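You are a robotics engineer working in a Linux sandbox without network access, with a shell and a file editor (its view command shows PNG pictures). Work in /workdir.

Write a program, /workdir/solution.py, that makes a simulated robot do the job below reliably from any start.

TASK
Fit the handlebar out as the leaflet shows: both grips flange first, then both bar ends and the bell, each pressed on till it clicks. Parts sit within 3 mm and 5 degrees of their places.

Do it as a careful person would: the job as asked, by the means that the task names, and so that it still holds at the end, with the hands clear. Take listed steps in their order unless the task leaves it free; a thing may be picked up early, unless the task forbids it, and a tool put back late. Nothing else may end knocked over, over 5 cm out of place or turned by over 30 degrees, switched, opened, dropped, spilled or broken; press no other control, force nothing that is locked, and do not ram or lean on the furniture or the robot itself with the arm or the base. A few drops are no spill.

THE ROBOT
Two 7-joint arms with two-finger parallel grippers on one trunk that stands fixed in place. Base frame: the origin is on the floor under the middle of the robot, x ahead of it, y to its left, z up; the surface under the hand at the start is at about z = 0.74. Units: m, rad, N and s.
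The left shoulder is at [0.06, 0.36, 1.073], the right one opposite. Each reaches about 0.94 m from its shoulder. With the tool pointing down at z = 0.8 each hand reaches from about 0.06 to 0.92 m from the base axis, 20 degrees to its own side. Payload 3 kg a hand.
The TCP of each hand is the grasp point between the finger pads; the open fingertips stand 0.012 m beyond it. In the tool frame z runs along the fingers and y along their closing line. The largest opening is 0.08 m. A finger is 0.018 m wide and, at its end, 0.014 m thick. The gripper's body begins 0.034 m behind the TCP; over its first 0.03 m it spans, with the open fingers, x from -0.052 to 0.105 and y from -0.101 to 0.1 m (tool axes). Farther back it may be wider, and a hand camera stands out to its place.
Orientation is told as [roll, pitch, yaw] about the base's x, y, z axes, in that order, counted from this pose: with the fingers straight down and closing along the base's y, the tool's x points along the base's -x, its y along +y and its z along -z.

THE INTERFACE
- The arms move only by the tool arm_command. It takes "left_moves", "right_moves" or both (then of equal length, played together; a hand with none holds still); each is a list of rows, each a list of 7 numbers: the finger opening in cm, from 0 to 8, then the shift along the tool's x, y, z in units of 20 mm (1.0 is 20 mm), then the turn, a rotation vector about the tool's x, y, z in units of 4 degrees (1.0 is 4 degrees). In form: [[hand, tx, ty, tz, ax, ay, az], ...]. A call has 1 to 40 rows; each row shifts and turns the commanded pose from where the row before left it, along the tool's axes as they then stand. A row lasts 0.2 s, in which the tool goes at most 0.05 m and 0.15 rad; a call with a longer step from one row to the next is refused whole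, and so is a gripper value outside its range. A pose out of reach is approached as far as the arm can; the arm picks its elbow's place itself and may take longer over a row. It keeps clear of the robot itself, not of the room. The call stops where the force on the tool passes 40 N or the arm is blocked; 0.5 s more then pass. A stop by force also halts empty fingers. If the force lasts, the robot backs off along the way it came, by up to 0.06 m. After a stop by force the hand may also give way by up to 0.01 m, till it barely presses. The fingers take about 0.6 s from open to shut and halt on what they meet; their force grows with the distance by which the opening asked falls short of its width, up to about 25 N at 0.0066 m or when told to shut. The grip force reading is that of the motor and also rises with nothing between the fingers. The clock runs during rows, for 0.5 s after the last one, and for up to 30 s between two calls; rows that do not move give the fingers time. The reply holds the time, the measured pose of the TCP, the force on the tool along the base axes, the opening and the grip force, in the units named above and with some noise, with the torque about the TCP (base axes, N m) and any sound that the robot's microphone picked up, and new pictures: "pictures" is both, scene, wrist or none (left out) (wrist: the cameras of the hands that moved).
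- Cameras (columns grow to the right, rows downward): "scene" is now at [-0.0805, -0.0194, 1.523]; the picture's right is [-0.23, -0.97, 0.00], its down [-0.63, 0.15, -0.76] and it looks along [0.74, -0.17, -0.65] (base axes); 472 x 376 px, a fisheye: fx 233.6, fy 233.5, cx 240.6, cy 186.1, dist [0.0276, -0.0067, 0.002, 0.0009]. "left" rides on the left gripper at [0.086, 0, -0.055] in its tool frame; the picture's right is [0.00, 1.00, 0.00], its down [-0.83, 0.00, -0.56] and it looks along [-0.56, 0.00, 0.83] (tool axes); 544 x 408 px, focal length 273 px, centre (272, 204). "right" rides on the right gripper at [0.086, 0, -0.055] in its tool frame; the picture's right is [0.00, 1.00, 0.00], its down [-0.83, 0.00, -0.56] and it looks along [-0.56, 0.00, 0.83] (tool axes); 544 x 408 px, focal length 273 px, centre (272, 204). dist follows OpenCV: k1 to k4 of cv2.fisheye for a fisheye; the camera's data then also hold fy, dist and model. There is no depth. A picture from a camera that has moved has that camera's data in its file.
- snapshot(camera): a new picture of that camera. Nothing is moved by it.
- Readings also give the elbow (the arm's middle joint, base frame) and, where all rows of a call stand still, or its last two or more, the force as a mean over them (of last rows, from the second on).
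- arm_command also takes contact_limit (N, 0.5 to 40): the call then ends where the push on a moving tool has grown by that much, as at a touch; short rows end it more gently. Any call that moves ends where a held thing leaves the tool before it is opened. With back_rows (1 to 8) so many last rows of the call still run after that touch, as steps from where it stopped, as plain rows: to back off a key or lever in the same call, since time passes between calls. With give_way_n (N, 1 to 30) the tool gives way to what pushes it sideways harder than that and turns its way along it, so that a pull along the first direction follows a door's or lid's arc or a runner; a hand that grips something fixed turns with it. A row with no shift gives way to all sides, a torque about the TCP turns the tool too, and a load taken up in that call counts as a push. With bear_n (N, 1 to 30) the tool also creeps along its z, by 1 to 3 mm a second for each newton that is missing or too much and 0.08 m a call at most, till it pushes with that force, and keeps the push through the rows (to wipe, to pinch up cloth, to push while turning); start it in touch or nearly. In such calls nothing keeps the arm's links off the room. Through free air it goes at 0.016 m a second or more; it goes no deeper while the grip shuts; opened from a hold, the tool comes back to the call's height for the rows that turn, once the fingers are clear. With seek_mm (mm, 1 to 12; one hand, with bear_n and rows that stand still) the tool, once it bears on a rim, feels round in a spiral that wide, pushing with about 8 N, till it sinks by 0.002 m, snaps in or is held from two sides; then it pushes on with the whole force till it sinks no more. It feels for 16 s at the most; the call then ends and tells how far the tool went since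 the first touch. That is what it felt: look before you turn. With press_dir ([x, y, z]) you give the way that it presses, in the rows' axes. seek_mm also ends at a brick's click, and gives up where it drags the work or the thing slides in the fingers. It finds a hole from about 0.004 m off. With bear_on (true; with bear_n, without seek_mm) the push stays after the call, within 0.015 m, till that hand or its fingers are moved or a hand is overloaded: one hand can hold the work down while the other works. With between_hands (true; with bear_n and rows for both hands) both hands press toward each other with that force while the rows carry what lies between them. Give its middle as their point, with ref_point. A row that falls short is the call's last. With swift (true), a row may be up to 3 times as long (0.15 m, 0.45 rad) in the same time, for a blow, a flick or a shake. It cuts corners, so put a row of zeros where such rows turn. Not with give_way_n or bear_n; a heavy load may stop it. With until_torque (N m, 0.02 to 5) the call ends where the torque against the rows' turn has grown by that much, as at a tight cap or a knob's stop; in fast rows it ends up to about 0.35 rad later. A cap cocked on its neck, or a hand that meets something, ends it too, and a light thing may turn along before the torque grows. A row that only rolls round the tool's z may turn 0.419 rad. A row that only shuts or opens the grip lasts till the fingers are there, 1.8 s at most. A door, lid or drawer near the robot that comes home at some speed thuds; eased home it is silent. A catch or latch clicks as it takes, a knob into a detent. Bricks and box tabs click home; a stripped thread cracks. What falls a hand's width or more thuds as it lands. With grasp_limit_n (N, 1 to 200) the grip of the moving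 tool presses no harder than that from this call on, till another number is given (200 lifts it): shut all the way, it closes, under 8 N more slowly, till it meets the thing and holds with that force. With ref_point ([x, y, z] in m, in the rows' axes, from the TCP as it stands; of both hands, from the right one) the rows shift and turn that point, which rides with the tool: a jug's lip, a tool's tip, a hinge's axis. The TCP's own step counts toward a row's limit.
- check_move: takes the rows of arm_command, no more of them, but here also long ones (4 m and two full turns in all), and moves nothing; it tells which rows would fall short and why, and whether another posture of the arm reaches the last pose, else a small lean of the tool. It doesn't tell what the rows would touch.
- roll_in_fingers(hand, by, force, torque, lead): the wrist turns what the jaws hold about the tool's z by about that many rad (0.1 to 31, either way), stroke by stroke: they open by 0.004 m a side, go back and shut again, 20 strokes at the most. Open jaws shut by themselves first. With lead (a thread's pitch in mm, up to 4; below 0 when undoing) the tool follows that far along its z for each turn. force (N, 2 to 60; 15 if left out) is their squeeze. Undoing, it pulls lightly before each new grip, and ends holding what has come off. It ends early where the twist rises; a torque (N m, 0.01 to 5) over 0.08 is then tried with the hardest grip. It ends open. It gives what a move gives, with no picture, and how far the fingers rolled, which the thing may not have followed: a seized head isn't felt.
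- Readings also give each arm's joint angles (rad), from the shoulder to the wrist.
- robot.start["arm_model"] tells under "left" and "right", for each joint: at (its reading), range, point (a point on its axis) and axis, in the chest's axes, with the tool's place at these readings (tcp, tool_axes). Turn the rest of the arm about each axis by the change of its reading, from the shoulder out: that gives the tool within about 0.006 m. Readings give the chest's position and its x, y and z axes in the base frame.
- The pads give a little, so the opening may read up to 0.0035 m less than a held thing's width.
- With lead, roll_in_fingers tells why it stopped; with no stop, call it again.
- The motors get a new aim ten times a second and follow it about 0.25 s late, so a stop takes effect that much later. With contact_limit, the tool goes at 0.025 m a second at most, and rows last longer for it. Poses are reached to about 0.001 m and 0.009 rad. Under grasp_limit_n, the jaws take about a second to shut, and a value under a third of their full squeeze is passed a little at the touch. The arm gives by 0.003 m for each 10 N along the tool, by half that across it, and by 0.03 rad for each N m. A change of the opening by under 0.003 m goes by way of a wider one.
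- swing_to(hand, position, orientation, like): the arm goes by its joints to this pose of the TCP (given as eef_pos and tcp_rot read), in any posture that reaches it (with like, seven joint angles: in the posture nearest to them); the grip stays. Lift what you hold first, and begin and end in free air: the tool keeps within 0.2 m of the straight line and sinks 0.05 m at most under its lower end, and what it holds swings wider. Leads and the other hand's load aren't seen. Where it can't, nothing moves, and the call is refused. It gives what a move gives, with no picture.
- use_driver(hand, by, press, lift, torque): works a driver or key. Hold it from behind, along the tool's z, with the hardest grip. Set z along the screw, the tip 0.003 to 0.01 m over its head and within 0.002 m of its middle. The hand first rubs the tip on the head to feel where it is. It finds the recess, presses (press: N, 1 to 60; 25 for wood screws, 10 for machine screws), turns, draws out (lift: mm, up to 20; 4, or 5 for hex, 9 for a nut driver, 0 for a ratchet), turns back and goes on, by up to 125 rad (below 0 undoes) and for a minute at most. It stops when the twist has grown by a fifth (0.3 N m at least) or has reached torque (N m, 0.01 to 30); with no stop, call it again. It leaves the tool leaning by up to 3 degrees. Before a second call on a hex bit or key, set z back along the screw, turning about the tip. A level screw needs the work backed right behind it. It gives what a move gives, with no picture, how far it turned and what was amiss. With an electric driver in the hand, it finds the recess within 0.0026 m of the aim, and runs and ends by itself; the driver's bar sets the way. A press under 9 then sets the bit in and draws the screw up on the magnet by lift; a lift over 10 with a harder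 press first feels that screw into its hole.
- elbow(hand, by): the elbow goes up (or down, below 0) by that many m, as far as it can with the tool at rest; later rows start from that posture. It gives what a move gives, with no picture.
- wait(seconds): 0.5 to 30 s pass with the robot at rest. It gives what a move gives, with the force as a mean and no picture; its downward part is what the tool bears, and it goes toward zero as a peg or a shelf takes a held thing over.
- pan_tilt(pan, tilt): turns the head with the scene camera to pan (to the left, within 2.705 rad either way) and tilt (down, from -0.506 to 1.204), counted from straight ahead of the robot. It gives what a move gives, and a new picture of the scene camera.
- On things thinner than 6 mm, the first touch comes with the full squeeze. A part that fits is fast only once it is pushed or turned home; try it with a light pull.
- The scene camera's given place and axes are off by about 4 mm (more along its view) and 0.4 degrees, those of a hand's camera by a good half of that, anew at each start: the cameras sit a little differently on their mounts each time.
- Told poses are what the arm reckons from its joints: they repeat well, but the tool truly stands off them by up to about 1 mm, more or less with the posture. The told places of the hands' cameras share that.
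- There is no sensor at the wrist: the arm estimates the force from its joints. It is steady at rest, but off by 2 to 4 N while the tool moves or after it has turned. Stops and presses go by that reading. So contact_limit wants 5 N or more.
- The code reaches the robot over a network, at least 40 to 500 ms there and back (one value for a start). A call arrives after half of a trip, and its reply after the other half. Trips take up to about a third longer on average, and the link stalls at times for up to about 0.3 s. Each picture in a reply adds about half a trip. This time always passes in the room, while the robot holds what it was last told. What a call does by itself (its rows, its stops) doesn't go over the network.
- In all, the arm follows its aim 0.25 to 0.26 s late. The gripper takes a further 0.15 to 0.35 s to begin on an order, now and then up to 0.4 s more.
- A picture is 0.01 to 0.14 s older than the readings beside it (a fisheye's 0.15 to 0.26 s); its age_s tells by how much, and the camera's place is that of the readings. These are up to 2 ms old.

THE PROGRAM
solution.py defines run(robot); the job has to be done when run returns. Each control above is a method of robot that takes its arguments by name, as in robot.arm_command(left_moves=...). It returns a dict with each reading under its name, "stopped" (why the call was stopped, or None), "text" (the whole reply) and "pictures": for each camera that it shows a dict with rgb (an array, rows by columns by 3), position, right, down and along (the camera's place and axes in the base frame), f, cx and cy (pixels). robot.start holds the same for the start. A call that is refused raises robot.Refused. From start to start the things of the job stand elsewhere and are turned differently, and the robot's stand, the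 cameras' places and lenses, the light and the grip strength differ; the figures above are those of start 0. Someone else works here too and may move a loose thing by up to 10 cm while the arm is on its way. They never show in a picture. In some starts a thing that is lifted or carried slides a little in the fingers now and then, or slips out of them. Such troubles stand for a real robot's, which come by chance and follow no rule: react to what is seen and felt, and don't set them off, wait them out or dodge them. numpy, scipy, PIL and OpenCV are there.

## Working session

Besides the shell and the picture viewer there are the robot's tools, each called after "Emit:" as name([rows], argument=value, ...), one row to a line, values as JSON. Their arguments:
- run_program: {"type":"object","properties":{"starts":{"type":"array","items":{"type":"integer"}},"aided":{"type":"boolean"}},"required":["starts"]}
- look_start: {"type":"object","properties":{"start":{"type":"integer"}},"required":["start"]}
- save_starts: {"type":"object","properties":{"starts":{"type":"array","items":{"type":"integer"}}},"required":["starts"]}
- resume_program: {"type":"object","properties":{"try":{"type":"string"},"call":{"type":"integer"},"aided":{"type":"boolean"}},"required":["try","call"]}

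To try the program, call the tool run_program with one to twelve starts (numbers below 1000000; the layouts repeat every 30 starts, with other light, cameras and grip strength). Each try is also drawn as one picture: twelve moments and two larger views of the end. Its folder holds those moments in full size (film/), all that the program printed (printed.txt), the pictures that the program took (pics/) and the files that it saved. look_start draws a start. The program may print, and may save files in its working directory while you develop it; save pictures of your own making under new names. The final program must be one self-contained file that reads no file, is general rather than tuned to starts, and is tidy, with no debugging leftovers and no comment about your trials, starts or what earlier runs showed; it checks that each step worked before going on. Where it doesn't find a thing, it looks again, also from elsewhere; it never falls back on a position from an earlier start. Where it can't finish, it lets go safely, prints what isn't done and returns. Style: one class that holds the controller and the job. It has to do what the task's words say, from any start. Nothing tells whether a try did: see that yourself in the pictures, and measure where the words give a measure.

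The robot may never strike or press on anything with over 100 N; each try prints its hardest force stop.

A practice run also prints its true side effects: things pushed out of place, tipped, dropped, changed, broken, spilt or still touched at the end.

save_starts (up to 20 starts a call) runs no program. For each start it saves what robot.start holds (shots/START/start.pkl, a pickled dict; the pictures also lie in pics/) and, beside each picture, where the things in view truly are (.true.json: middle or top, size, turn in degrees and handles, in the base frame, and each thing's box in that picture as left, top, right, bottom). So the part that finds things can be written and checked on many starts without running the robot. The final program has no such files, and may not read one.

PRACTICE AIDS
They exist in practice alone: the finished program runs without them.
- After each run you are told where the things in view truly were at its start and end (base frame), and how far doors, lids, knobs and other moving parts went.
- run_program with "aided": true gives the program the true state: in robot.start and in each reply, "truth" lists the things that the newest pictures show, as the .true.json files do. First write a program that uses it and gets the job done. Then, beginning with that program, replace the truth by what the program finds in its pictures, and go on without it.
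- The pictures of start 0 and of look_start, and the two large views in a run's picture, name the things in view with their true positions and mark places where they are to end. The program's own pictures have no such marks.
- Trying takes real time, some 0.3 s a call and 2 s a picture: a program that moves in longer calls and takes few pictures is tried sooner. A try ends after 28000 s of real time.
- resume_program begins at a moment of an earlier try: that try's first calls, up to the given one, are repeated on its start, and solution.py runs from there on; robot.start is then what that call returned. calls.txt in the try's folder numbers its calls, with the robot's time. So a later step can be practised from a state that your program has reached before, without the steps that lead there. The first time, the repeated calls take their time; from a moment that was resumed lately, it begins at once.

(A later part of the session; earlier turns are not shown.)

```bash
cd /workdir; ls; ls dev runs; cat dev/core.py
```

```text
dev
pics
runs
shots
solution.py
start0
tmp
dev:
core.py
dimfit.py
dv.py
e1.py
e2.py
e3.py
e4.py
fingers.py
fingers2.py
geo.py
lib.py
models.py
show.py
t1.py
t2.py
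t3.py
t4.py
t5.py

runs:
002_start1
004_start0
005_start0
006_start0
007_start0
007_start13
007_start3
from types import SimpleNamespace as Record
import cv2
import numpy as np
from scipy.spatial.transform import Rotation

MM = 0.001
X, Y, Z = np.eye(3)
DOWN = np.diag([-1.0, 1.0, -1.0])

def unit(v):
    return v / np.maximum(np.linalg.norm(v, axis=-1, keepdims=True), 1e-12)

def turn(vector):
    return Rotation.from_rotvec(vector).as_matrix()

def frame(axis, hint=Z):
    """A rotation whose z is axis and whose x is as near to hint as can be."""
    z = unit(axis)
    x = hint - z * (hint @ z)
    x = unit(x if np.linalg.norm(x) > 0.1 else X - z * z[0])
    return np.column_stack([x, np.cross(z, x), z])

def pose(p, R):
    return Record(p=np.array(p, float), R=np.array(R, float))

def lathe(profile, rims, origin=(0, 0, 0), axis=Z, limbs=True):
    return Record(profile=np.array(profile, float) * MM, rims=np.array(rims, float).reshape(-1, 2) * MM,
                  origin=np.array(origin, float) * MM, axis=np.array(axis, float), limbs=limbs)

def cones(model, at):
    rows = []
    for piece in model:
        o, a = at.p + at.R @ piece.origin, at.R @ piece.axis
        for (s0, r0), (s1, r1) in zip(piece.profile[:-1], piece.profile[1:]):
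            if s1 > s0:
                rows.append([*(o + s0 * a), *a, s1 - s0, r0, r1])
    return np.array(rows).reshape(-1, 9)

def hidden(points, eye, solids, margin=0.15 * MM):
    base, axis, length, r0, r1 = solids[:, :3], solids[:, 3:6], *solids[:, 6:].T
    q, d = points[:, None] - base, (eye - points)[:, None]
    s, ds = (q * axis).sum(2), (d * axis).sum(2)
    ds = np.where(abs(ds) < 1e-9, 1e-9, ds)
    ends = np.sort([-s / ds, (length - s) / ds], axis=0)
    t0 = np.maximum(ends[0], 3 * margin / np.linalg.norm(d, axis=2))
    t1 = np.minimum(ends[1], 1)
    slope = (r1 - r0) / length
    r, dr = r0 - margin + slope * s, slope * ds
    a = (d * d).sum(2) - ds ** 2 - dr ** 2
    b = (q * d).sum(2) - s * ds - r * dr
    c = (q * q).sum(2) - s ** 2 - r ** 2
    tm = np.clip(-b / np.maximum(a, 1e-12), t0, t1)
    least = np.min([(a * t + 2 * b) * t + c for t in (t0, t1, tm)], axis=0)
    return ((t1 > t0) & (least < 0)).any(1)

def outline(model, at, eye, step):
    """Points on the rims and limbs of a model, with their tangents and outward directions."""
    found = []
    for k, piece in enumerate(model):
        o, F = at.p + at.R @ piece.origin, frame(at.R @ piece.axis)
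        e = F.T @ (eye - o)
        for j, (s, r) in enumerate(piece.rims):
            angle = np.linspace(0, 2 * np.pi, max(8, int(2 * np.pi * r / step)), endpoint=False)
            out = np.column_stack([np.cos(angle), np.sin(angle), 0 * angle])
            found.append((o + (r * out + s * Z) @ F.T, np.cross(Z, out) @ F.T, out @ F.T, 0*angle+100*k+j))
        for j, ((s0, r0), (s1, r1)) in enumerate(zip(piece.profile[:-1], piece.profile[1:])):
            if s1 <= s0 or not piece.limbs:
                continue
            slope = (r1 - r0) / (s1 - s0)
            cosine = (r0 + slope * (e[2] - s0)) / max(np.hypot(e[0], e[1]), 1e-9)
            if abs(cosine) >= 1:
                continue
            n = max(1, round(np.hypot(s1 - s0, r1 - r0) / step))
            t = ((np.arange(n) + 0.5) / n)[:, None]
            for sign in (-1, 1):
                angle = np.arctan2(e[1], e[0]) + sign * np.arccos(cosine)
                out = np.array([np.cos(angle), np.sin(angle), 0])
                a, b = r0 * out + s0 * Z, r1 * out + s1 * Z
                found.append((o + (a + t * (b - a)) @ F.T, np.tile(F @ unit(b - a), (n, 1)),
                              np.tile(F @ unit(out - slope * Z), (n, 1)), np.zeros(n)+100*k+50+j))
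    return [np.concatenate(column) for column in zip(*found)]

def project(view, points):
    q = (points - view.eye) @ view.axes
    return view.centre + view.f * q[..., :2] / np.maximum(q[..., 2:], 1e-3)

def sight(view, pixel):
    flat = (np.asarray(pixel, float) - view.centre) / view.f
    return unit(np.concatenate([flat, np.ones_like(flat[..., :1])], -1) @ view.axes.T)

def sample(image, pixels):
    pixels = pixels.astype(np.float32)
    return cv2.remap(image, pixels[..., 0], pixels[..., 1], cv2.INTER_LINEAR, borderMode=cv2.BORDER_REPLICATE)

def normals(view, points, tangents, outward):
    pixels = project(view, points)
    n = unit((project(view, points + 1e-4 * tangents) - pixels)[:, ::-1] * [1, -1])
    flip = ((project(view, points + 1e-4 * outward) - pixels) * n).sum(1) < 0
    return pixels, np.where(flip[:, None], -n, n)

def nearest_edges(image, pixels, n, reach):
    """Along each normal, the offset in pixels to the best colour edge within reach, and its contrast."""
    offsets = np.arange(-reach - 1.5, reach + 1.6, 0.5)
    line = pixels[:, None] + offsets[None, :, None] * n[:, None]
    beside = (n[:, ::-1] * [1, -1])[:, None]
    profile = sum(sample(image, line + k * beside) for k in (-1, 0, 1)).reshape(len(n), len(offsets), -1) / 3
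    step = np.sqrt(((profile[:, 4:] - profile[:, :-4]) ** 2).mean(2))
    offsets = offsets[3:-3]
    left, middle, right = step[:, :-2], step[:, 1:-1], step[:, 2:]
    merit = np.sqrt(middle) * ((middle >= left) & (middle > right)) * np.exp(-0.5 * (offsets / reach) ** 2)
    best = np.arange(len(n)), merit.argmax(1)
    shift = 0.25 * (right[best] - left[best]) / np.maximum(2 * middle[best] - left[best] - right[best], 1e-6)
    return offsets[best[1]] + np.clip(shift, -0.25, 0.25), middle[best] * (merit[best] > 0)

def pad_edges(gap):
    rows = []
    for side in (-1, 1):
        back, shank = side * (gap / 2 / MM + 9.44), side * (gap / 2 / MM + 8.15)
        rows += [((8.5, back, -3.8), (8.5, back, 7.5), (0, side, 0)),
                 ((5.5, shank, -5.8), (-6.5, shank, -5.8), (0, side, 0)),
                 ((8.5, back - 2 * side, 9.5), (8.5, back - 7 * side, 9.5), (0, 0, 1)),
                 ((-8.5, back - side, -5.8), (-8.5, back - 6 * side, -5.8), (-1, 0, 0))]
    a, b, out = np.repeat(np.array(rows), 12, axis=0).transpose(1, 0, 2)
    t = np.tile(np.linspace(0, 1, 12), len(rows))[:, None]
    return (a + t * (b - a) + 0.6 * X) * MM, unit(b - a), out

def finger_cones(tool, gap):
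    rows = []
    for side in (-1, 1):
        y = gap / 2 / MM
        for a, b, r in (((0, y - 1, 1.5), (0, y + 17, 1.5), 13), ((0, y + 11, -4), (0, y + 26, -30), 13),
                        ((0, y + 8, -36), (0, y + 40, -36), 16)):
            a, b = (tool.p + tool.R @ (np.array(v) * [MM, side * MM, MM]) for v in (a, b))
            rows.append([*a, *unit(b - a), np.linalg.norm(b - a), r * MM, r * MM])
    return np.array(rows)

def jacobian(view, points, n, about):
    q = (points - view.eye) @ view.axes
    g = np.column_stack([n, -(n * q[:, :2]).sum(1) / q[:, 2]]) * view.f / q[:, 2:] @ view.axes.T
    return np.hstack([g, np.cross(points - about, g)])

def robust_step(J, miss, weight, prior, drift, scale):
    step = np.zeros(6)
    for shrink in (4, 2, 1.4, 1, 1):
        w = weight / (1 + ((miss - J @ step) / (scale * shrink)) ** 2) ** 2 / scale ** 2
        step = np.linalg.solve(J.T * w @ J + prior, J.T @ (w * miss) - prior @ drift)
    return step

def calibrate(view, tool, gap):
    points, tangents, out = (v @ tool.R.T for v in pad_edges(gap))
    points = points + tool.p
    pixels, n = normals(view, points, tangents, out)
    shifts = np.mgrid[-30:31, -30:31].reshape(2, -1, 1).transpose(1, 2, 0)
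    shade = np.log(view.image.mean(2) + 10)
    for half in np.split(np.arange(len(points)), 2):
        moved = pixels[half] + shifts
        contrast = sample(shade, moved + 2 * n[half]) - sample(shade, moved - 2 * n[half])
        pixels[half] += shifts[np.clip(contrast, -1, 0.6).mean(1).argmax()]
    prior = np.diag(np.repeat([2.5 * MM, 0.004], 3) ** -2.0)
    drift = np.zeros(6)
    for reach in (3, 3, 2, 1.5):
        offset, contrast = nearest_edges(view.image, pixels, n, reach)
        miss = ((pixels - project(view, points)) * n).sum(1) + offset
        weight = np.clip(contrast / 30, 0, 1)
        step = robust_step(-jacobian(view, points, n, view.eye), miss, weight / 4, prior, drift, max(0.4, 0.5 * np.median(abs(miss))))
        drift += step
        view.eye, view.axes = view.eye + step[:3], turn(step[3:]) @ view.axes
        pixels, n = normals(view, points, tangents, out)
    return drift, np.mean(abs(miss) < 0.8)

def matches(model, at, view, reach, others=None):
    distance = np.linalg.norm(at.p - view.eye)
    points, tangents, out, ids = outline(model, at, view.eye, np.clip(3 * distance / view.f, MM, 3 * MM))
    pixels, n = normals(view, points, tangents, out)
    size = np.array(view.image.shape[1::-1])
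    keep = ((pixels > 3) & (pixels < size - 4)).all(1)
    solids = np.vstack([cones(model, at), view.blocks])
    keep[keep] = ~hidden(points[keep], view.eye, solids)
    points, pixels, n = points[keep], pixels[keep], n[keep]
    if not len(points):
        return points, n, np.zeros(0), np.zeros(0), ids[keep]
    return (points, n, *nearest_edges(view.image, pixels, n, reach), ids[keep])

def refine(model, guess, views, reaches=(8, 6, 4, 3, 2, 1.5, 1.5), spread=(0.02, 0.5)):
    at, drift = pose(guess.p, guess.R), np.zeros(6)
    prior = np.diag(np.repeat(spread, 6 // len(spread)) ** -2.0)
    for reach in reaches:
        found = [matches(model, at, view, reach) for view in views]
        J = np.vstack([jacobian(view, f[0], f[1], at.p) for view, f in zip(views, found)])
        miss, contrast = (np.concatenate([f[k] for f in found]) for k in (2, 3))
        step = robust_step(J, miss, np.clip(contrast / 12, 0, 1) ** 2 / 4, prior, drift, max(0.5, reach / 3))
        drift += step
        at = pose(at.p + step[:3], turn(step[3:]) @ at.R)
    at.count = len(miss)
    at.score = np.mean((abs(miss - J @ step) < 0.8) * np.clip(contrast / 6, 0, 1)) if len(miss) else 0.0
    return at
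```

```bash
cd /workdir; cat dev/lib.py; echo ------; cat dev/dv.py; echo ------; cat dev/models.py; echo -----; cat dev/geo.py; echo ----; cat dev/show.py; echo ----; cat dev/e3.py
```

```text
import numpy as np, cv2, pickle, time
from scipy.spatial.transform import Rotation as Rot
R0=np.diag([-1.,1,-1])
def rpy(r=0,p=0,y=0): return Rot.from_euler('xyz',[r,p,y],degrees=True).as_matrix()@R0
class Bot:
    def __init__(s,robot):
        s.r=robot; s.last=robot.start; s.grip={h:min(8.0,robot.start[h+'_finger_gap']*100) for h in('left','right')}; s.n=0; s.cmd={h:s.pose(h) for h in('left','right')}
    def pose(s,h):
        return np.array(s.last[h+'_eef_pos']), Rot.from_euler('xyz',s.last[h+'_tcp_rot']).as_matrix()@R0
    def rows(s,h,p,R,n,g):
        p0,Rs=s.cmd[h]
        rv=Rot.from_matrix(Rs.T@R).as_rotvec()/n
        out=[];Rc=Rs
        for i in range(n):
            out.append([g,*(Rc.T@(p-p0)/n/0.02),*(rv/np.radians(4))])
            Rc=Rc@Rot.from_rotvec(rv).as_matrix()
        return [[float(v) for v in r] for r in out]
    def move(s,step=0.035,hold=0,pictures='none',show=True,**kw):
        tg={h:kw.pop(h) for h in('left','right') if h in kw}
        n=1
        for h,t in tg.items():
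            p0,Rs=s.cmd[h]
            if len(t)>2: s.grip[h]=t[2]
            n=max(n,int(np.ceil(np.linalg.norm(np.array(t[0])-p0)/step)),int(np.ceil(Rot.from_matrix(Rs.T@t[1]).magnitude()/0.12)))
        n=min(n,40-hold)
        a={h+'_moves':s.rows(h,np.array(t[0],float),t[1],n,s.grip[h])+[[s.grip[h],0,0,0,0,0,0]]*hold for h,t in tg.items()}
        s.last=s.r.arm_command(pictures=pictures,**a,**kw)
        for h,t in tg.items():
            s.cmd[h]=s.pose(h) if s.last['stopped'] else (np.array(t[0],float),t[1])
        if show:
            for h,t in tg.items():
                p,R=s.pose(h)
                print(f"t={s.last['time_s']:.1f}",h,'p',p,'err',np.round((p-t[0])*1000,1),'rot',np.round(Rot.from_matrix(R@t[1].T).as_rotvec(degrees=True),2),'F',s.last[h+'_wrist_force'],'T',s.last[h+'_torque'],'gap',s.last[h+'_finger_gap'],s.last[h+'_finger_force'])
            s.extra()
        return s.last
    def extra(s):
        ex=[l for l in s.last['text'].split('\n') if not l.startswith(('left_','right_','chest','head','time_s','pictures','left joints allow','right joints allow'))]
        if ex or s.last['stopped']: print('   >>',s.last['stopped'],ex)
    def snap(s,cam,name=None):
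        r=s.r.snapshot(camera=cam)
        p=dict(r['pictures'][cam]); p['reading']={k:v for k,v in r.items() if k!='pictures'}
        pickle.dump(p,open(f'snap_{name or s.n}_{cam}.pkl','wb')); s.n+=1
        return p
    def things(s,rep=None):
        return (rep or s.r.start)['truth']

    def tr(s,rep,*names):
        return [(t['name'][:12],t['centre'],t['yaw'],t['tilt']) for t in rep['truth'] if any(n in t['name'] for n in names)]

    def shoot(s,name,**tg):
        r=s.move(pictures='wrist',hold=1,show=False,**tg)
        for h in tg:
            p=dict(r['pictures'][h]); p['reading']={k:v for k,v in r.items() if k not in('pictures','text')}
            pickle.dump(p,open(f'snap_{name}_{h}.pkl','wb'))
------
import sys; sys.path.insert(0,'/workdir/dev')
from core import *
from geo import load,tile
np.set_printoptions(precision=2,suppress=True,linewidth=200)
def rawview(p):
    return Record(image=p['rgb'].astype(np.float32),eye=np.array(p['position']),axes=np.array([p['right'],p['down'],p['along']]).T,f=p['f'],centre=np.array([p['cx'],p['cy']])-.5,blocks=np.zeros((0,9)))
def toolof(st,h): return pose(st[h+'_eef_pos'],Rotation.from_euler('xyz',st[h+'_tcp_rot']).as_matrix()@DOWN)
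def mount(start,h):
    st=load(f'/workdir/shots/{start}/start.pkl'); v=rawview(st['pictures'][h]); e,a=v.eye,v.axes; t=toolof(st,h)
    d,q=calibrate(v,t,st[h+'_finger_gap'])
    return Record(de=a.T@(v.eye-e),dR=a.T@v.axes,tp=a.T@(t.p-e),tR=a.T@t.R,q=q,d=d)
def mkview(p,m,gap):
    v=rawview(p); v.tool=pose(v.eye+v.axes@m.tp,v.axes@m.tR); v.eye=v.eye+v.axes@m.de; v.axes=v.axes@m.dR; v.blocks=finger_cones(v.tool,gap); return v
def draw(model,at,v,s=4,pad=15,gam=.7,reach=1.5,maxw=760):
    P,n,off,con,ids=matches(model,at,v,reach)[:5]; uv=project(v,P)
    lo=np.maximum(uv.min(0)-pad,0).astype(int); hi=(uv.max(0)+pad).astype(int)
    im=(255*(v.image[lo[1]:hi[1],lo[0]:hi[0],::-1]/255)**gam).astype(np.uint8); s=min(s,maxw/max(im.shape[:2]))
    im=cv2.resize(im,None,fx=s,fy=s,interpolation=cv2.INTER_CUBIC)
    for q,o,c in zip((uv-lo+.5)*s,off,con): cv2.circle(im,tuple(q.astype(int)),1,(0,255,0) if abs(o)<.8 and c>4 else (255,0,255),-1)
    return im
def report(model,at,views,reach=2.5):
    from collections import defaultdict
    for v in views:
        P,n,off,con,ids=matches(model,at,v,reach); k=((P-v.eye)@v.axes)[:,2]/v.f*1000
        print('  ',' '.join(f"{int(i)}:{np.median((off*k)[(ids==i)&(con>5)]):+.2f}({((ids==i)&(con>5)).sum()})" for i in np.unique(ids) if ((ids==i)&(con>5)).sum()>3))
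------
from core import *
GRIP=[lathe([(-60,15.9),(56,15.9),(56,19.9),(60,19.9)],[(-60,15.9),(-60,11.2),(56,19.9),(60,19.9),(60,12.8)])]
PLUG=[lathe([(-13,13.5),(-11,15.5),(0,15.5),(0,8.5),(16,8.5),(18,6.8)],[(-13,13.5),(-11,15.5),(0,15.5),(16,8.5),(18,6.8)])]
BELL=[lathe([(0,15),(8,15),(8,19),(12,20),(17,19.5),(22,17),(26,13),(29,8),(30.5,3),(32,3)],[(0,15),(8,19),(32,3)])]
BAR=[lathe([(-210,11),(210,11)],[(-210,11),(-210,9),(210,11),(210,9)],axis=Y),
     lathe([(-90,14),(-86,14)],[(-90,14),(-86,14),(-90,11),(-86,11)],axis=Y),
     lathe([(86,14),(90,14)],[(90,14),(86,14),(90,11),(86,11)],axis=Y),
     lathe([(-25,17),(25,17)],[(-25,17),(25,17),(-25,11),(25,11)],axis=Y),
     lathe([(47,13),(63,13)],[(47,13),(63,13),(47,11),(63,11)],axis=Y),
     lathe([(8,8.5),(17,8.5),(17,4),(25,4)],[(17,8.5),(25,4),(17,4)],origin=(0,55,0)),
     lathe([(-85,14),(-12,14)],[])]
-----
import numpy as np,pickle,cv2
def load(f): return pickle.load(open(f,'rb'))
def ray(p,u,v):
    d=p['along']+p['right']*(u-p['cx'])/p['f']+p['down']*(v-p['cy'])/p['f']; return d/np.linalg.norm(d)
def proj(p,X):
    d=np.asarray(X,float)-p['position']; z=d@p['along']
    return np.stack([p['cx']+p['f']*(d@p['right'])/z,p['cy']+p['f']*(d@p['down'])/z],-1)
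def hit(p,u,v,ax,val):
    d=ray(p,u,v); return p['position']+d*(val-p['position'][ax])/d[ax]
def rect(p,ax,val,a0,a1,b0,b1,res=0.0001):
    """orthophoto onto plane axis=val; a along the columns, b along the rows"""
    o=[i for i in range(3) if i!=ax]
    A,B=np.meshgrid(np.arange(a0,a1,res*np.sign(a1-a0)),np.arange(b0,b1,res*np.sign(b1-b0)))
    X=np.zeros(A.shape+(3,));X[...,ax]=val;X[...,o[0]]=A;X[...,o[1]]=B
    uv=proj(p,X).astype(np.float32)
    return cv2.remap(p['rgb'],uv[...,0],uv[...,1],cv2.INTER_CUBIC)
def crop(p,u0,u1,v0,v1,s=6,gam=1.0):
    im=p['rgb'][v0:v1,u0:u1,::-1]; im=(255*(im/255.)**gam).astype(np.uint8)
    im=cv2.resize(im,None,fx=s,fy=s,interpolation=cv2.INTER_CUBIC)
    for u in range(-(-u0//10)*10,u1,10):
        x=int((u-u0+.5)*s); cv2.line(im,(x,0),(x,8),(0,255,255)); 
        if u%20==0: cv2.putText(im,str(u),(x-12,22),0,0.4,(0,255,255))
    for v in range(-(-v0//10)*10,v1,10):
        y=int((v-v0+.5)*s); cv2.line(im,(0,y),(8,y),(0,255,255)); cv2.putText(im,str(v),(10,y+4),0,0.4,(0,255,255))
    return im
def tile(ims,cols):
    h=max(i.shape[0] for i in ims);w=max(i.shape[1] for i in ims)
    ims=[cv2.copyMakeBorder(i,0,h-i.shape[0],0,w-i.shape[1],cv2.BORDER_CONSTANT) for i in ims]
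    while len(ims)%cols: ims.append(ims[0]*0)
    return np.vstack([np.hstack(ims[i:i+cols]) for i in range(0,len(ims),cols)])
----
import sys,pickle,cv2,numpy as np
out=sys.argv[1]; sc=float(sys.argv[2]); cols=int(sys.argv[3])
ims=[]
for f in sys.argv[4:]:
    im=pickle.load(open(f,'rb'))['rgb'][:,:,::-1].copy() if f.endswith('pkl') else cv2.imread(f)
    im=cv2.resize(im,(int(544*sc),int(408*sc)),interpolation=cv2.INTER_CUBIC)
    cv2.putText(im,f.split('/')[-1],(5,15),0,0.5,(0,255,255),1); ims.append(im)
while len(ims)%cols: ims.append(ims[0]*0)
cv2.imwrite(out,np.vstack([np.hstack(ims[i:i+cols]) for i in range(0,len(ims),cols)]))
----
def run(robot):
    b=Bot(robot)
    X,Y=0.625,-0.02
    RL=rpy(0,0,-90);RR=rpy(0,0,90)
    def truth(h,name):
        r=b.snap(h,name)['reading']; print('      ',name,b.tr(r,'grip','silver','bar end','bell')); return r['truth']
    b.move(left=([X,0.3,1.0],RL),right=([X,-0.26,0.93],RR))
    T=truth('right','bar0')
    b.move(right=([X,-0.245,0.885],RR)); truth('right','bar1')
    b.move(right=([X-0.14,-0.25,0.9],RR))
    b.move(right=([X-0.14,-0.19,0.82],RR,6)); truth('right','g0')
    b.move(right=([X-0.14,-0.19,0.775],RR,6),step=0.015,hold=1)
    b.move(right=([X-0.14,-0.19,0.775],RR,0),hold=5)
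    b.move(right=([X-0.14,-0.19,0.82],RR),step=0.015)
    tl=Rot.from_euler('x',-1.9,degrees=True).as_matrix(); a=tl@np.array([0,-1.,0]); c=np.array([0.625,0.134,0.875])+0.15*a
    Rt=tl@RR
    b.move(right=(c+0.29*a-[0.06,0,0],Rt),step=0.02)
    b.move(right=(c+0.29*a,Rt),step=0.02,hold=2); truth('right','front')
    for y in (0.265,0.22,0.16,0.152,0.148,0.145):
        r=b.move(right=(c+y*a,Rt),step=0.005,contact_limit=20,hold=1); truth('right',f'in{y}')
        if r['stopped'] or 'snap' in r['text']: break
    p,_=b.pose('right')
    b.move(right=(p,Rt,7),hold=4)
    b.move(right=(p+[0,0,0.06],RR,7))
    b.move(right=([X,-0.26,0.94],RR,8),left=([X,0.23,0.94],RL,8));truth('right','b2');truth('left','b2')
    b.move(right=([X,-0.255,0.885],RR,8),left=([X,0.215,0.885],RL,8));truth('right','b3');truth('left','b3')
    b.move(right=([X-0.14,-0.34,0.885],RR,6),left=([X-0.14,0.30,0.885],RL,6))
    b.move(right=([X-0.14,-0.346,0.80],RR,6),left=([X-0.14,0.306,0.80],RL,6));truth('right','p0');truth('left','p0')
    b.move(right=([X-0.14,-0.346,0.775],RR,6),left=([X-0.14,0.306,0.775],RL,6),step=0.01,hold=1);truth('right','p1');truth('left','p1')
    b.move(right=([X-0.14,-0.346,0.775],RR,0),left=([X-0.14,0.306,0.775],RL,0),hold=5);truth('right','p2');truth('left','p2')
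    b.move(right=([X-0.14,-0.346,0.82],RR),left=([X-0.14,0.306,0.82],RL),step=0.015);truth('right','p3');truth('left','p3')
    b.move(right=([X,-0.275,0.88],RR),left=([X,0.235,0.88],RL),step=0.015,hold=1);truth('right','p4');truth('left','p4')
```

View /workdir/start0/pics/000_scene.png

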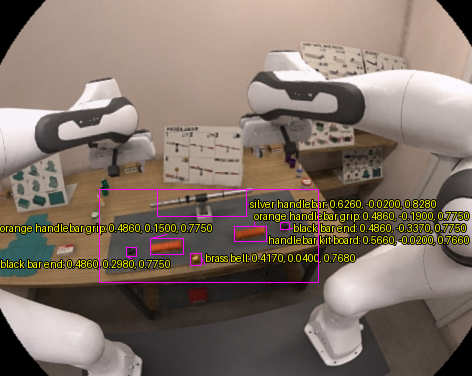

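```bash
cd /workdir; ls runs/005_start0 runs/006_start0 runs/007_start0 | head -150; cat dev/e4.py; cat dev/e2.py; python dev/show.py tmp/m.png 1 3 runs/007_start0/snap_far_left.pkl runs/007_start0/snap_far_right.pkl runs/007_start0/snap_g0_left.pkl runs/007_start0/snap_p0_left.pkl runs/007_start0/snap_b0_left.pkl runs/007_start0/snap_n0_left.pkl
```

```text
runs/005_start0:
calls.txt
film
film.png
pics
printed.txt
snap_end_left.pkl
snap_front_left.pkl
snap_held_left.pkl
snap_in0.145_left.pkl
snap_in0.155_left.pkl
snap_in0.15_left.pkl
snap_in0.165_left.pkl
snap_in0.19_left.pkl
snap_in0.22_left.pkl
snap_in0.25_left.pkl
snap_in0.265_left.pkl
snap_lift_left.pkl
snap_pre_left.pkl
solution.py

runs/006_start0:
calls.txt
film
film.png
pics
printed.txt
snap_b2_left.pkl
snap_b2_right.pkl
snap_b3_left.pkl
snap_b3_right.pkl
snap_bar0_right.pkl
snap_bar1_right.pkl
snap_front_right.pkl
snap_g0_right.pkl
snap_in0.16_right.pkl
snap_in0.22_right.pkl
snap_in0.265_right.pkl
snap_p0_left.pkl
snap_p0_right.pkl
snap_p1_left.pkl
snap_p1_right.pkl
snap_p2_left.pkl
snap_p2_right.pkl
snap_p3_left.pkl
snap_p3_right.pkl
snap_p4_left.pkl
snap_p4_right.pkl
solution.py

runs/007_start0:
calls.txt
film
film.png
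pics
printed.txt
snap_b0_left.pkl
snap_b0_right.pkl
snap_b1_left.pkl
snap_b1_right.pkl
snap_b2_left.pkl
snap_b2_right.pkl
snap_b3_left.pkl
snap_b3_right.pkl
snap_b4_left.pkl
snap_b4_right.pkl
snap_b5_left.pkl
snap_b5_right.pkl
snap_b6_left.pkl
snap_b6_right.pkl
snap_b7_left.pkl
snap_b7_right.pkl
snap_far_left.pkl
snap_far_right.pkl
snap_g0_left.pkl
snap_g0_right.pkl
snap_g1_left.pkl
snap_g1_right.pkl
snap_g2_left.pkl
snap_g2_right.pkl
snap_g3_left.pkl
snap_g3_right.pkl
snap_g4_left.pkl
snap_g4_right.pkl
snap_g5_left.pkl
snap_g5_right.pkl
snap_g6_left.pkl
snap_g6_right.pkl
snap_g7_left.pkl
snap_g7_right.pkl
snap_hand0_right.pkl
snap_hand1_right.pkl
snap_l0_left.pkl
snap_l1_left.pkl
snap_l2_left.pkl
snap_l3_left.pkl
snap_l4_left.pkl
snap_n0_left.pkl
snap_n1_left.pkl
snap_n2_left.pkl
snap_n3_left.pkl
snap_n4_left.pkl
snap_n5_left.pkl
snap_p0_left.pkl
snap_p0_right.pkl
snap_p1_left.pkl
snap_p1_right.pkl
snap_p2_left.pkl
snap_p2_right.pkl
snap_p3_left.pkl
snap_p3_right.pkl
solution.py
def run(robot):
    b=Bot(robot)
    T={t['name']:t['centre'] for t in robot.start['truth']}
    X,Y,_=T['silver handlebar']; B=np.array(T['brass bell'])
    def both(name,dx,dy,z,r,p,y):
        b.shoot(name,left=([X+dx,Y+dy,z],rpy(r,p,y),8),right=([X+dx,Y-dy,z],rpy(-r,p,-y),8))
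    both('far',-0.14,0.2,0.98,0,0,0)
    both('g0',-0.14,0.17,0.83,0,0,0)
    both('g1',-0.16,0.17,0.83,0,0,45)
    both('g2',-0.17,0.19,0.84,0,0,80)
    both('g3',-0.18,0.19,0.86,0,-15,0)
    both('g4',-0.15,0.17,0.83,0,0,-45)
    both('g5',-0.14,0.17,0.83,0,0,-90)
    both('g6',-0.17,0.22,0.83,0,0,-90)
    both('g7',-0.14,0.20,0.85,0,0,-130)
    both('p0',-0.14,0.32,0.81,0,0,-90)
    both('p1',-0.14,0.32,0.80,0,0,-45)
    both('p2',-0.13,0.32,0.80,0,0,0)
    both('p3',-0.15,0.32,0.81,0,0,70)
    both('b0',-0.1,0.25,0.95,0,0,0)
    both('b1',0,0.18,0.92,0,0,0)
    both('b2',0,0.2,0.92,0,0,-45)
    both('b3',0,0.2,0.91,0,0,-90)
    both('b4',-0.04,0.19,0.915,0,0,-90)
    both('b5',0.04,0.19,0.915,0,0,-90)
    both('b6',0,0.225,0.885,0,0,-90)
    both('b7',0,0.2,0.97,0,0,-90)
    b.move(right=([0.45,-0.4,1.05],rpy()),show=False)
    for i,(dx,dy,z,p,y) in enumerate([(0,0.05,0.94,0,-90),(-0.03,0.05,0.935,0,-90),(0,0.055,0.93,0,-45),(0,0.055,0.93,0,0),(-0.02,0.055,0.915,-25,0),(0,0.03,0.94,0,50)]):
        b.shoot(f'n{i}',left=([X+dx,Y+dy,z],rpy(0,p,y)))
    b.move(left=(B+[0,0,0.2],rpy()),show=False)
    for i,(d,p,y) in enumerate([((0,0,0.06),0,0),((0,0,0.03),0,0),((0,0,0.0),0,0),((0,0,0.04),0,-45),((0,0,0.04),0,-90)]):
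        b.shoot(f'l{i}',left=(B+d,rpy(0,p,y)))
    b.move(left=(B+[0,0,0.1],rpy()),show=False)
    # the other hand, seen from several sides
    b.move(left=([0.45,0.12,1.1],rpy(0,0,0)),show=False)
    b.shoot('hand0',right=([0.45,-0.22,1.15],rpy(56,0,0)@Rot.from_euler('z',-90,degrees=True).as_matrix()))
    b.move(left=([0.45,0.12,1.1],rpy(0,0,-90)),show=False)
    b.snap('right','hand1')
def run(robot):
    b=Bot(robot)
    X,Y=0.626,-0.02
    RL=rpy(0,0,-90)
    b.move(left=([X-0.14,Y+0.17,0.87],RL))
    def z(rows,**k):
        b.last=robot.arm_command(left_moves=rows,pictures='none',**k); print('  rows',rows[0],len(rows),b.last['time_s'],b.last['left_eef_pos'],b.last['left_tcp_rot'],b.last['left_wrist_force']); b.extra()
    z([[8,0,0,0,0,0,0]]);z([[8,0,0,0,0,0,0]]*3);z([[8,0,0,0,0,0,0]])
    for i in range(4): z([[8,0,0.025,0,0,0,0]])
    for i in range(4): z([[8,0,-0.025,0,0,0,0]])
    for i in range(3): b.move(left=([X-0.14,Y+0.17,0.87],RL))
    b.move(left=([X-0.14,Y+0.17,0.775],RL,6.0),step=0.015,hold=2)
    b.snap('left','pre')
    b.move(left=([X-0.14,Y+0.17,0.775],RL,0),hold=5)
    b.snap('left','held')
    b.move(left=([X-0.14,Y+0.17,0.82],RL),step=0.015)
    b.snap('left','lift')
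    b.move(left=([X-0.06,Y+0.29,0.88],RL),step=0.02)
    b.move(left=([X,Y+0.29,0.88],RL),step=0.02,hold=2)
    b.move(left=([X,Y+0.29,0.88],RL),step=0.02,hold=2)
    r=b.snap('left','front'); print(r['reading']['truth'])
    for y in (0.265,0.25,0.22,0.19,0.165,0.155,0.15,0.145):
        r=b.move(left=([X,Y+y,0.88],RL),step=0.005,contact_limit=25,hold=2)
        print([ (t['centre'],t['yaw'],t['tilt']) for t in b.snap('left',f'in{y}')['reading']['truth'] if 'silver' in t['name'] or 'grip' in t['name']])
        if r['stopped']: break
    p,_=b.pose('left')
    b.move(left=(p,RL,7),hold=4)
    b.move(left=(p+[0,0,0.08],RL,7))
    b.snap('left','end')
```

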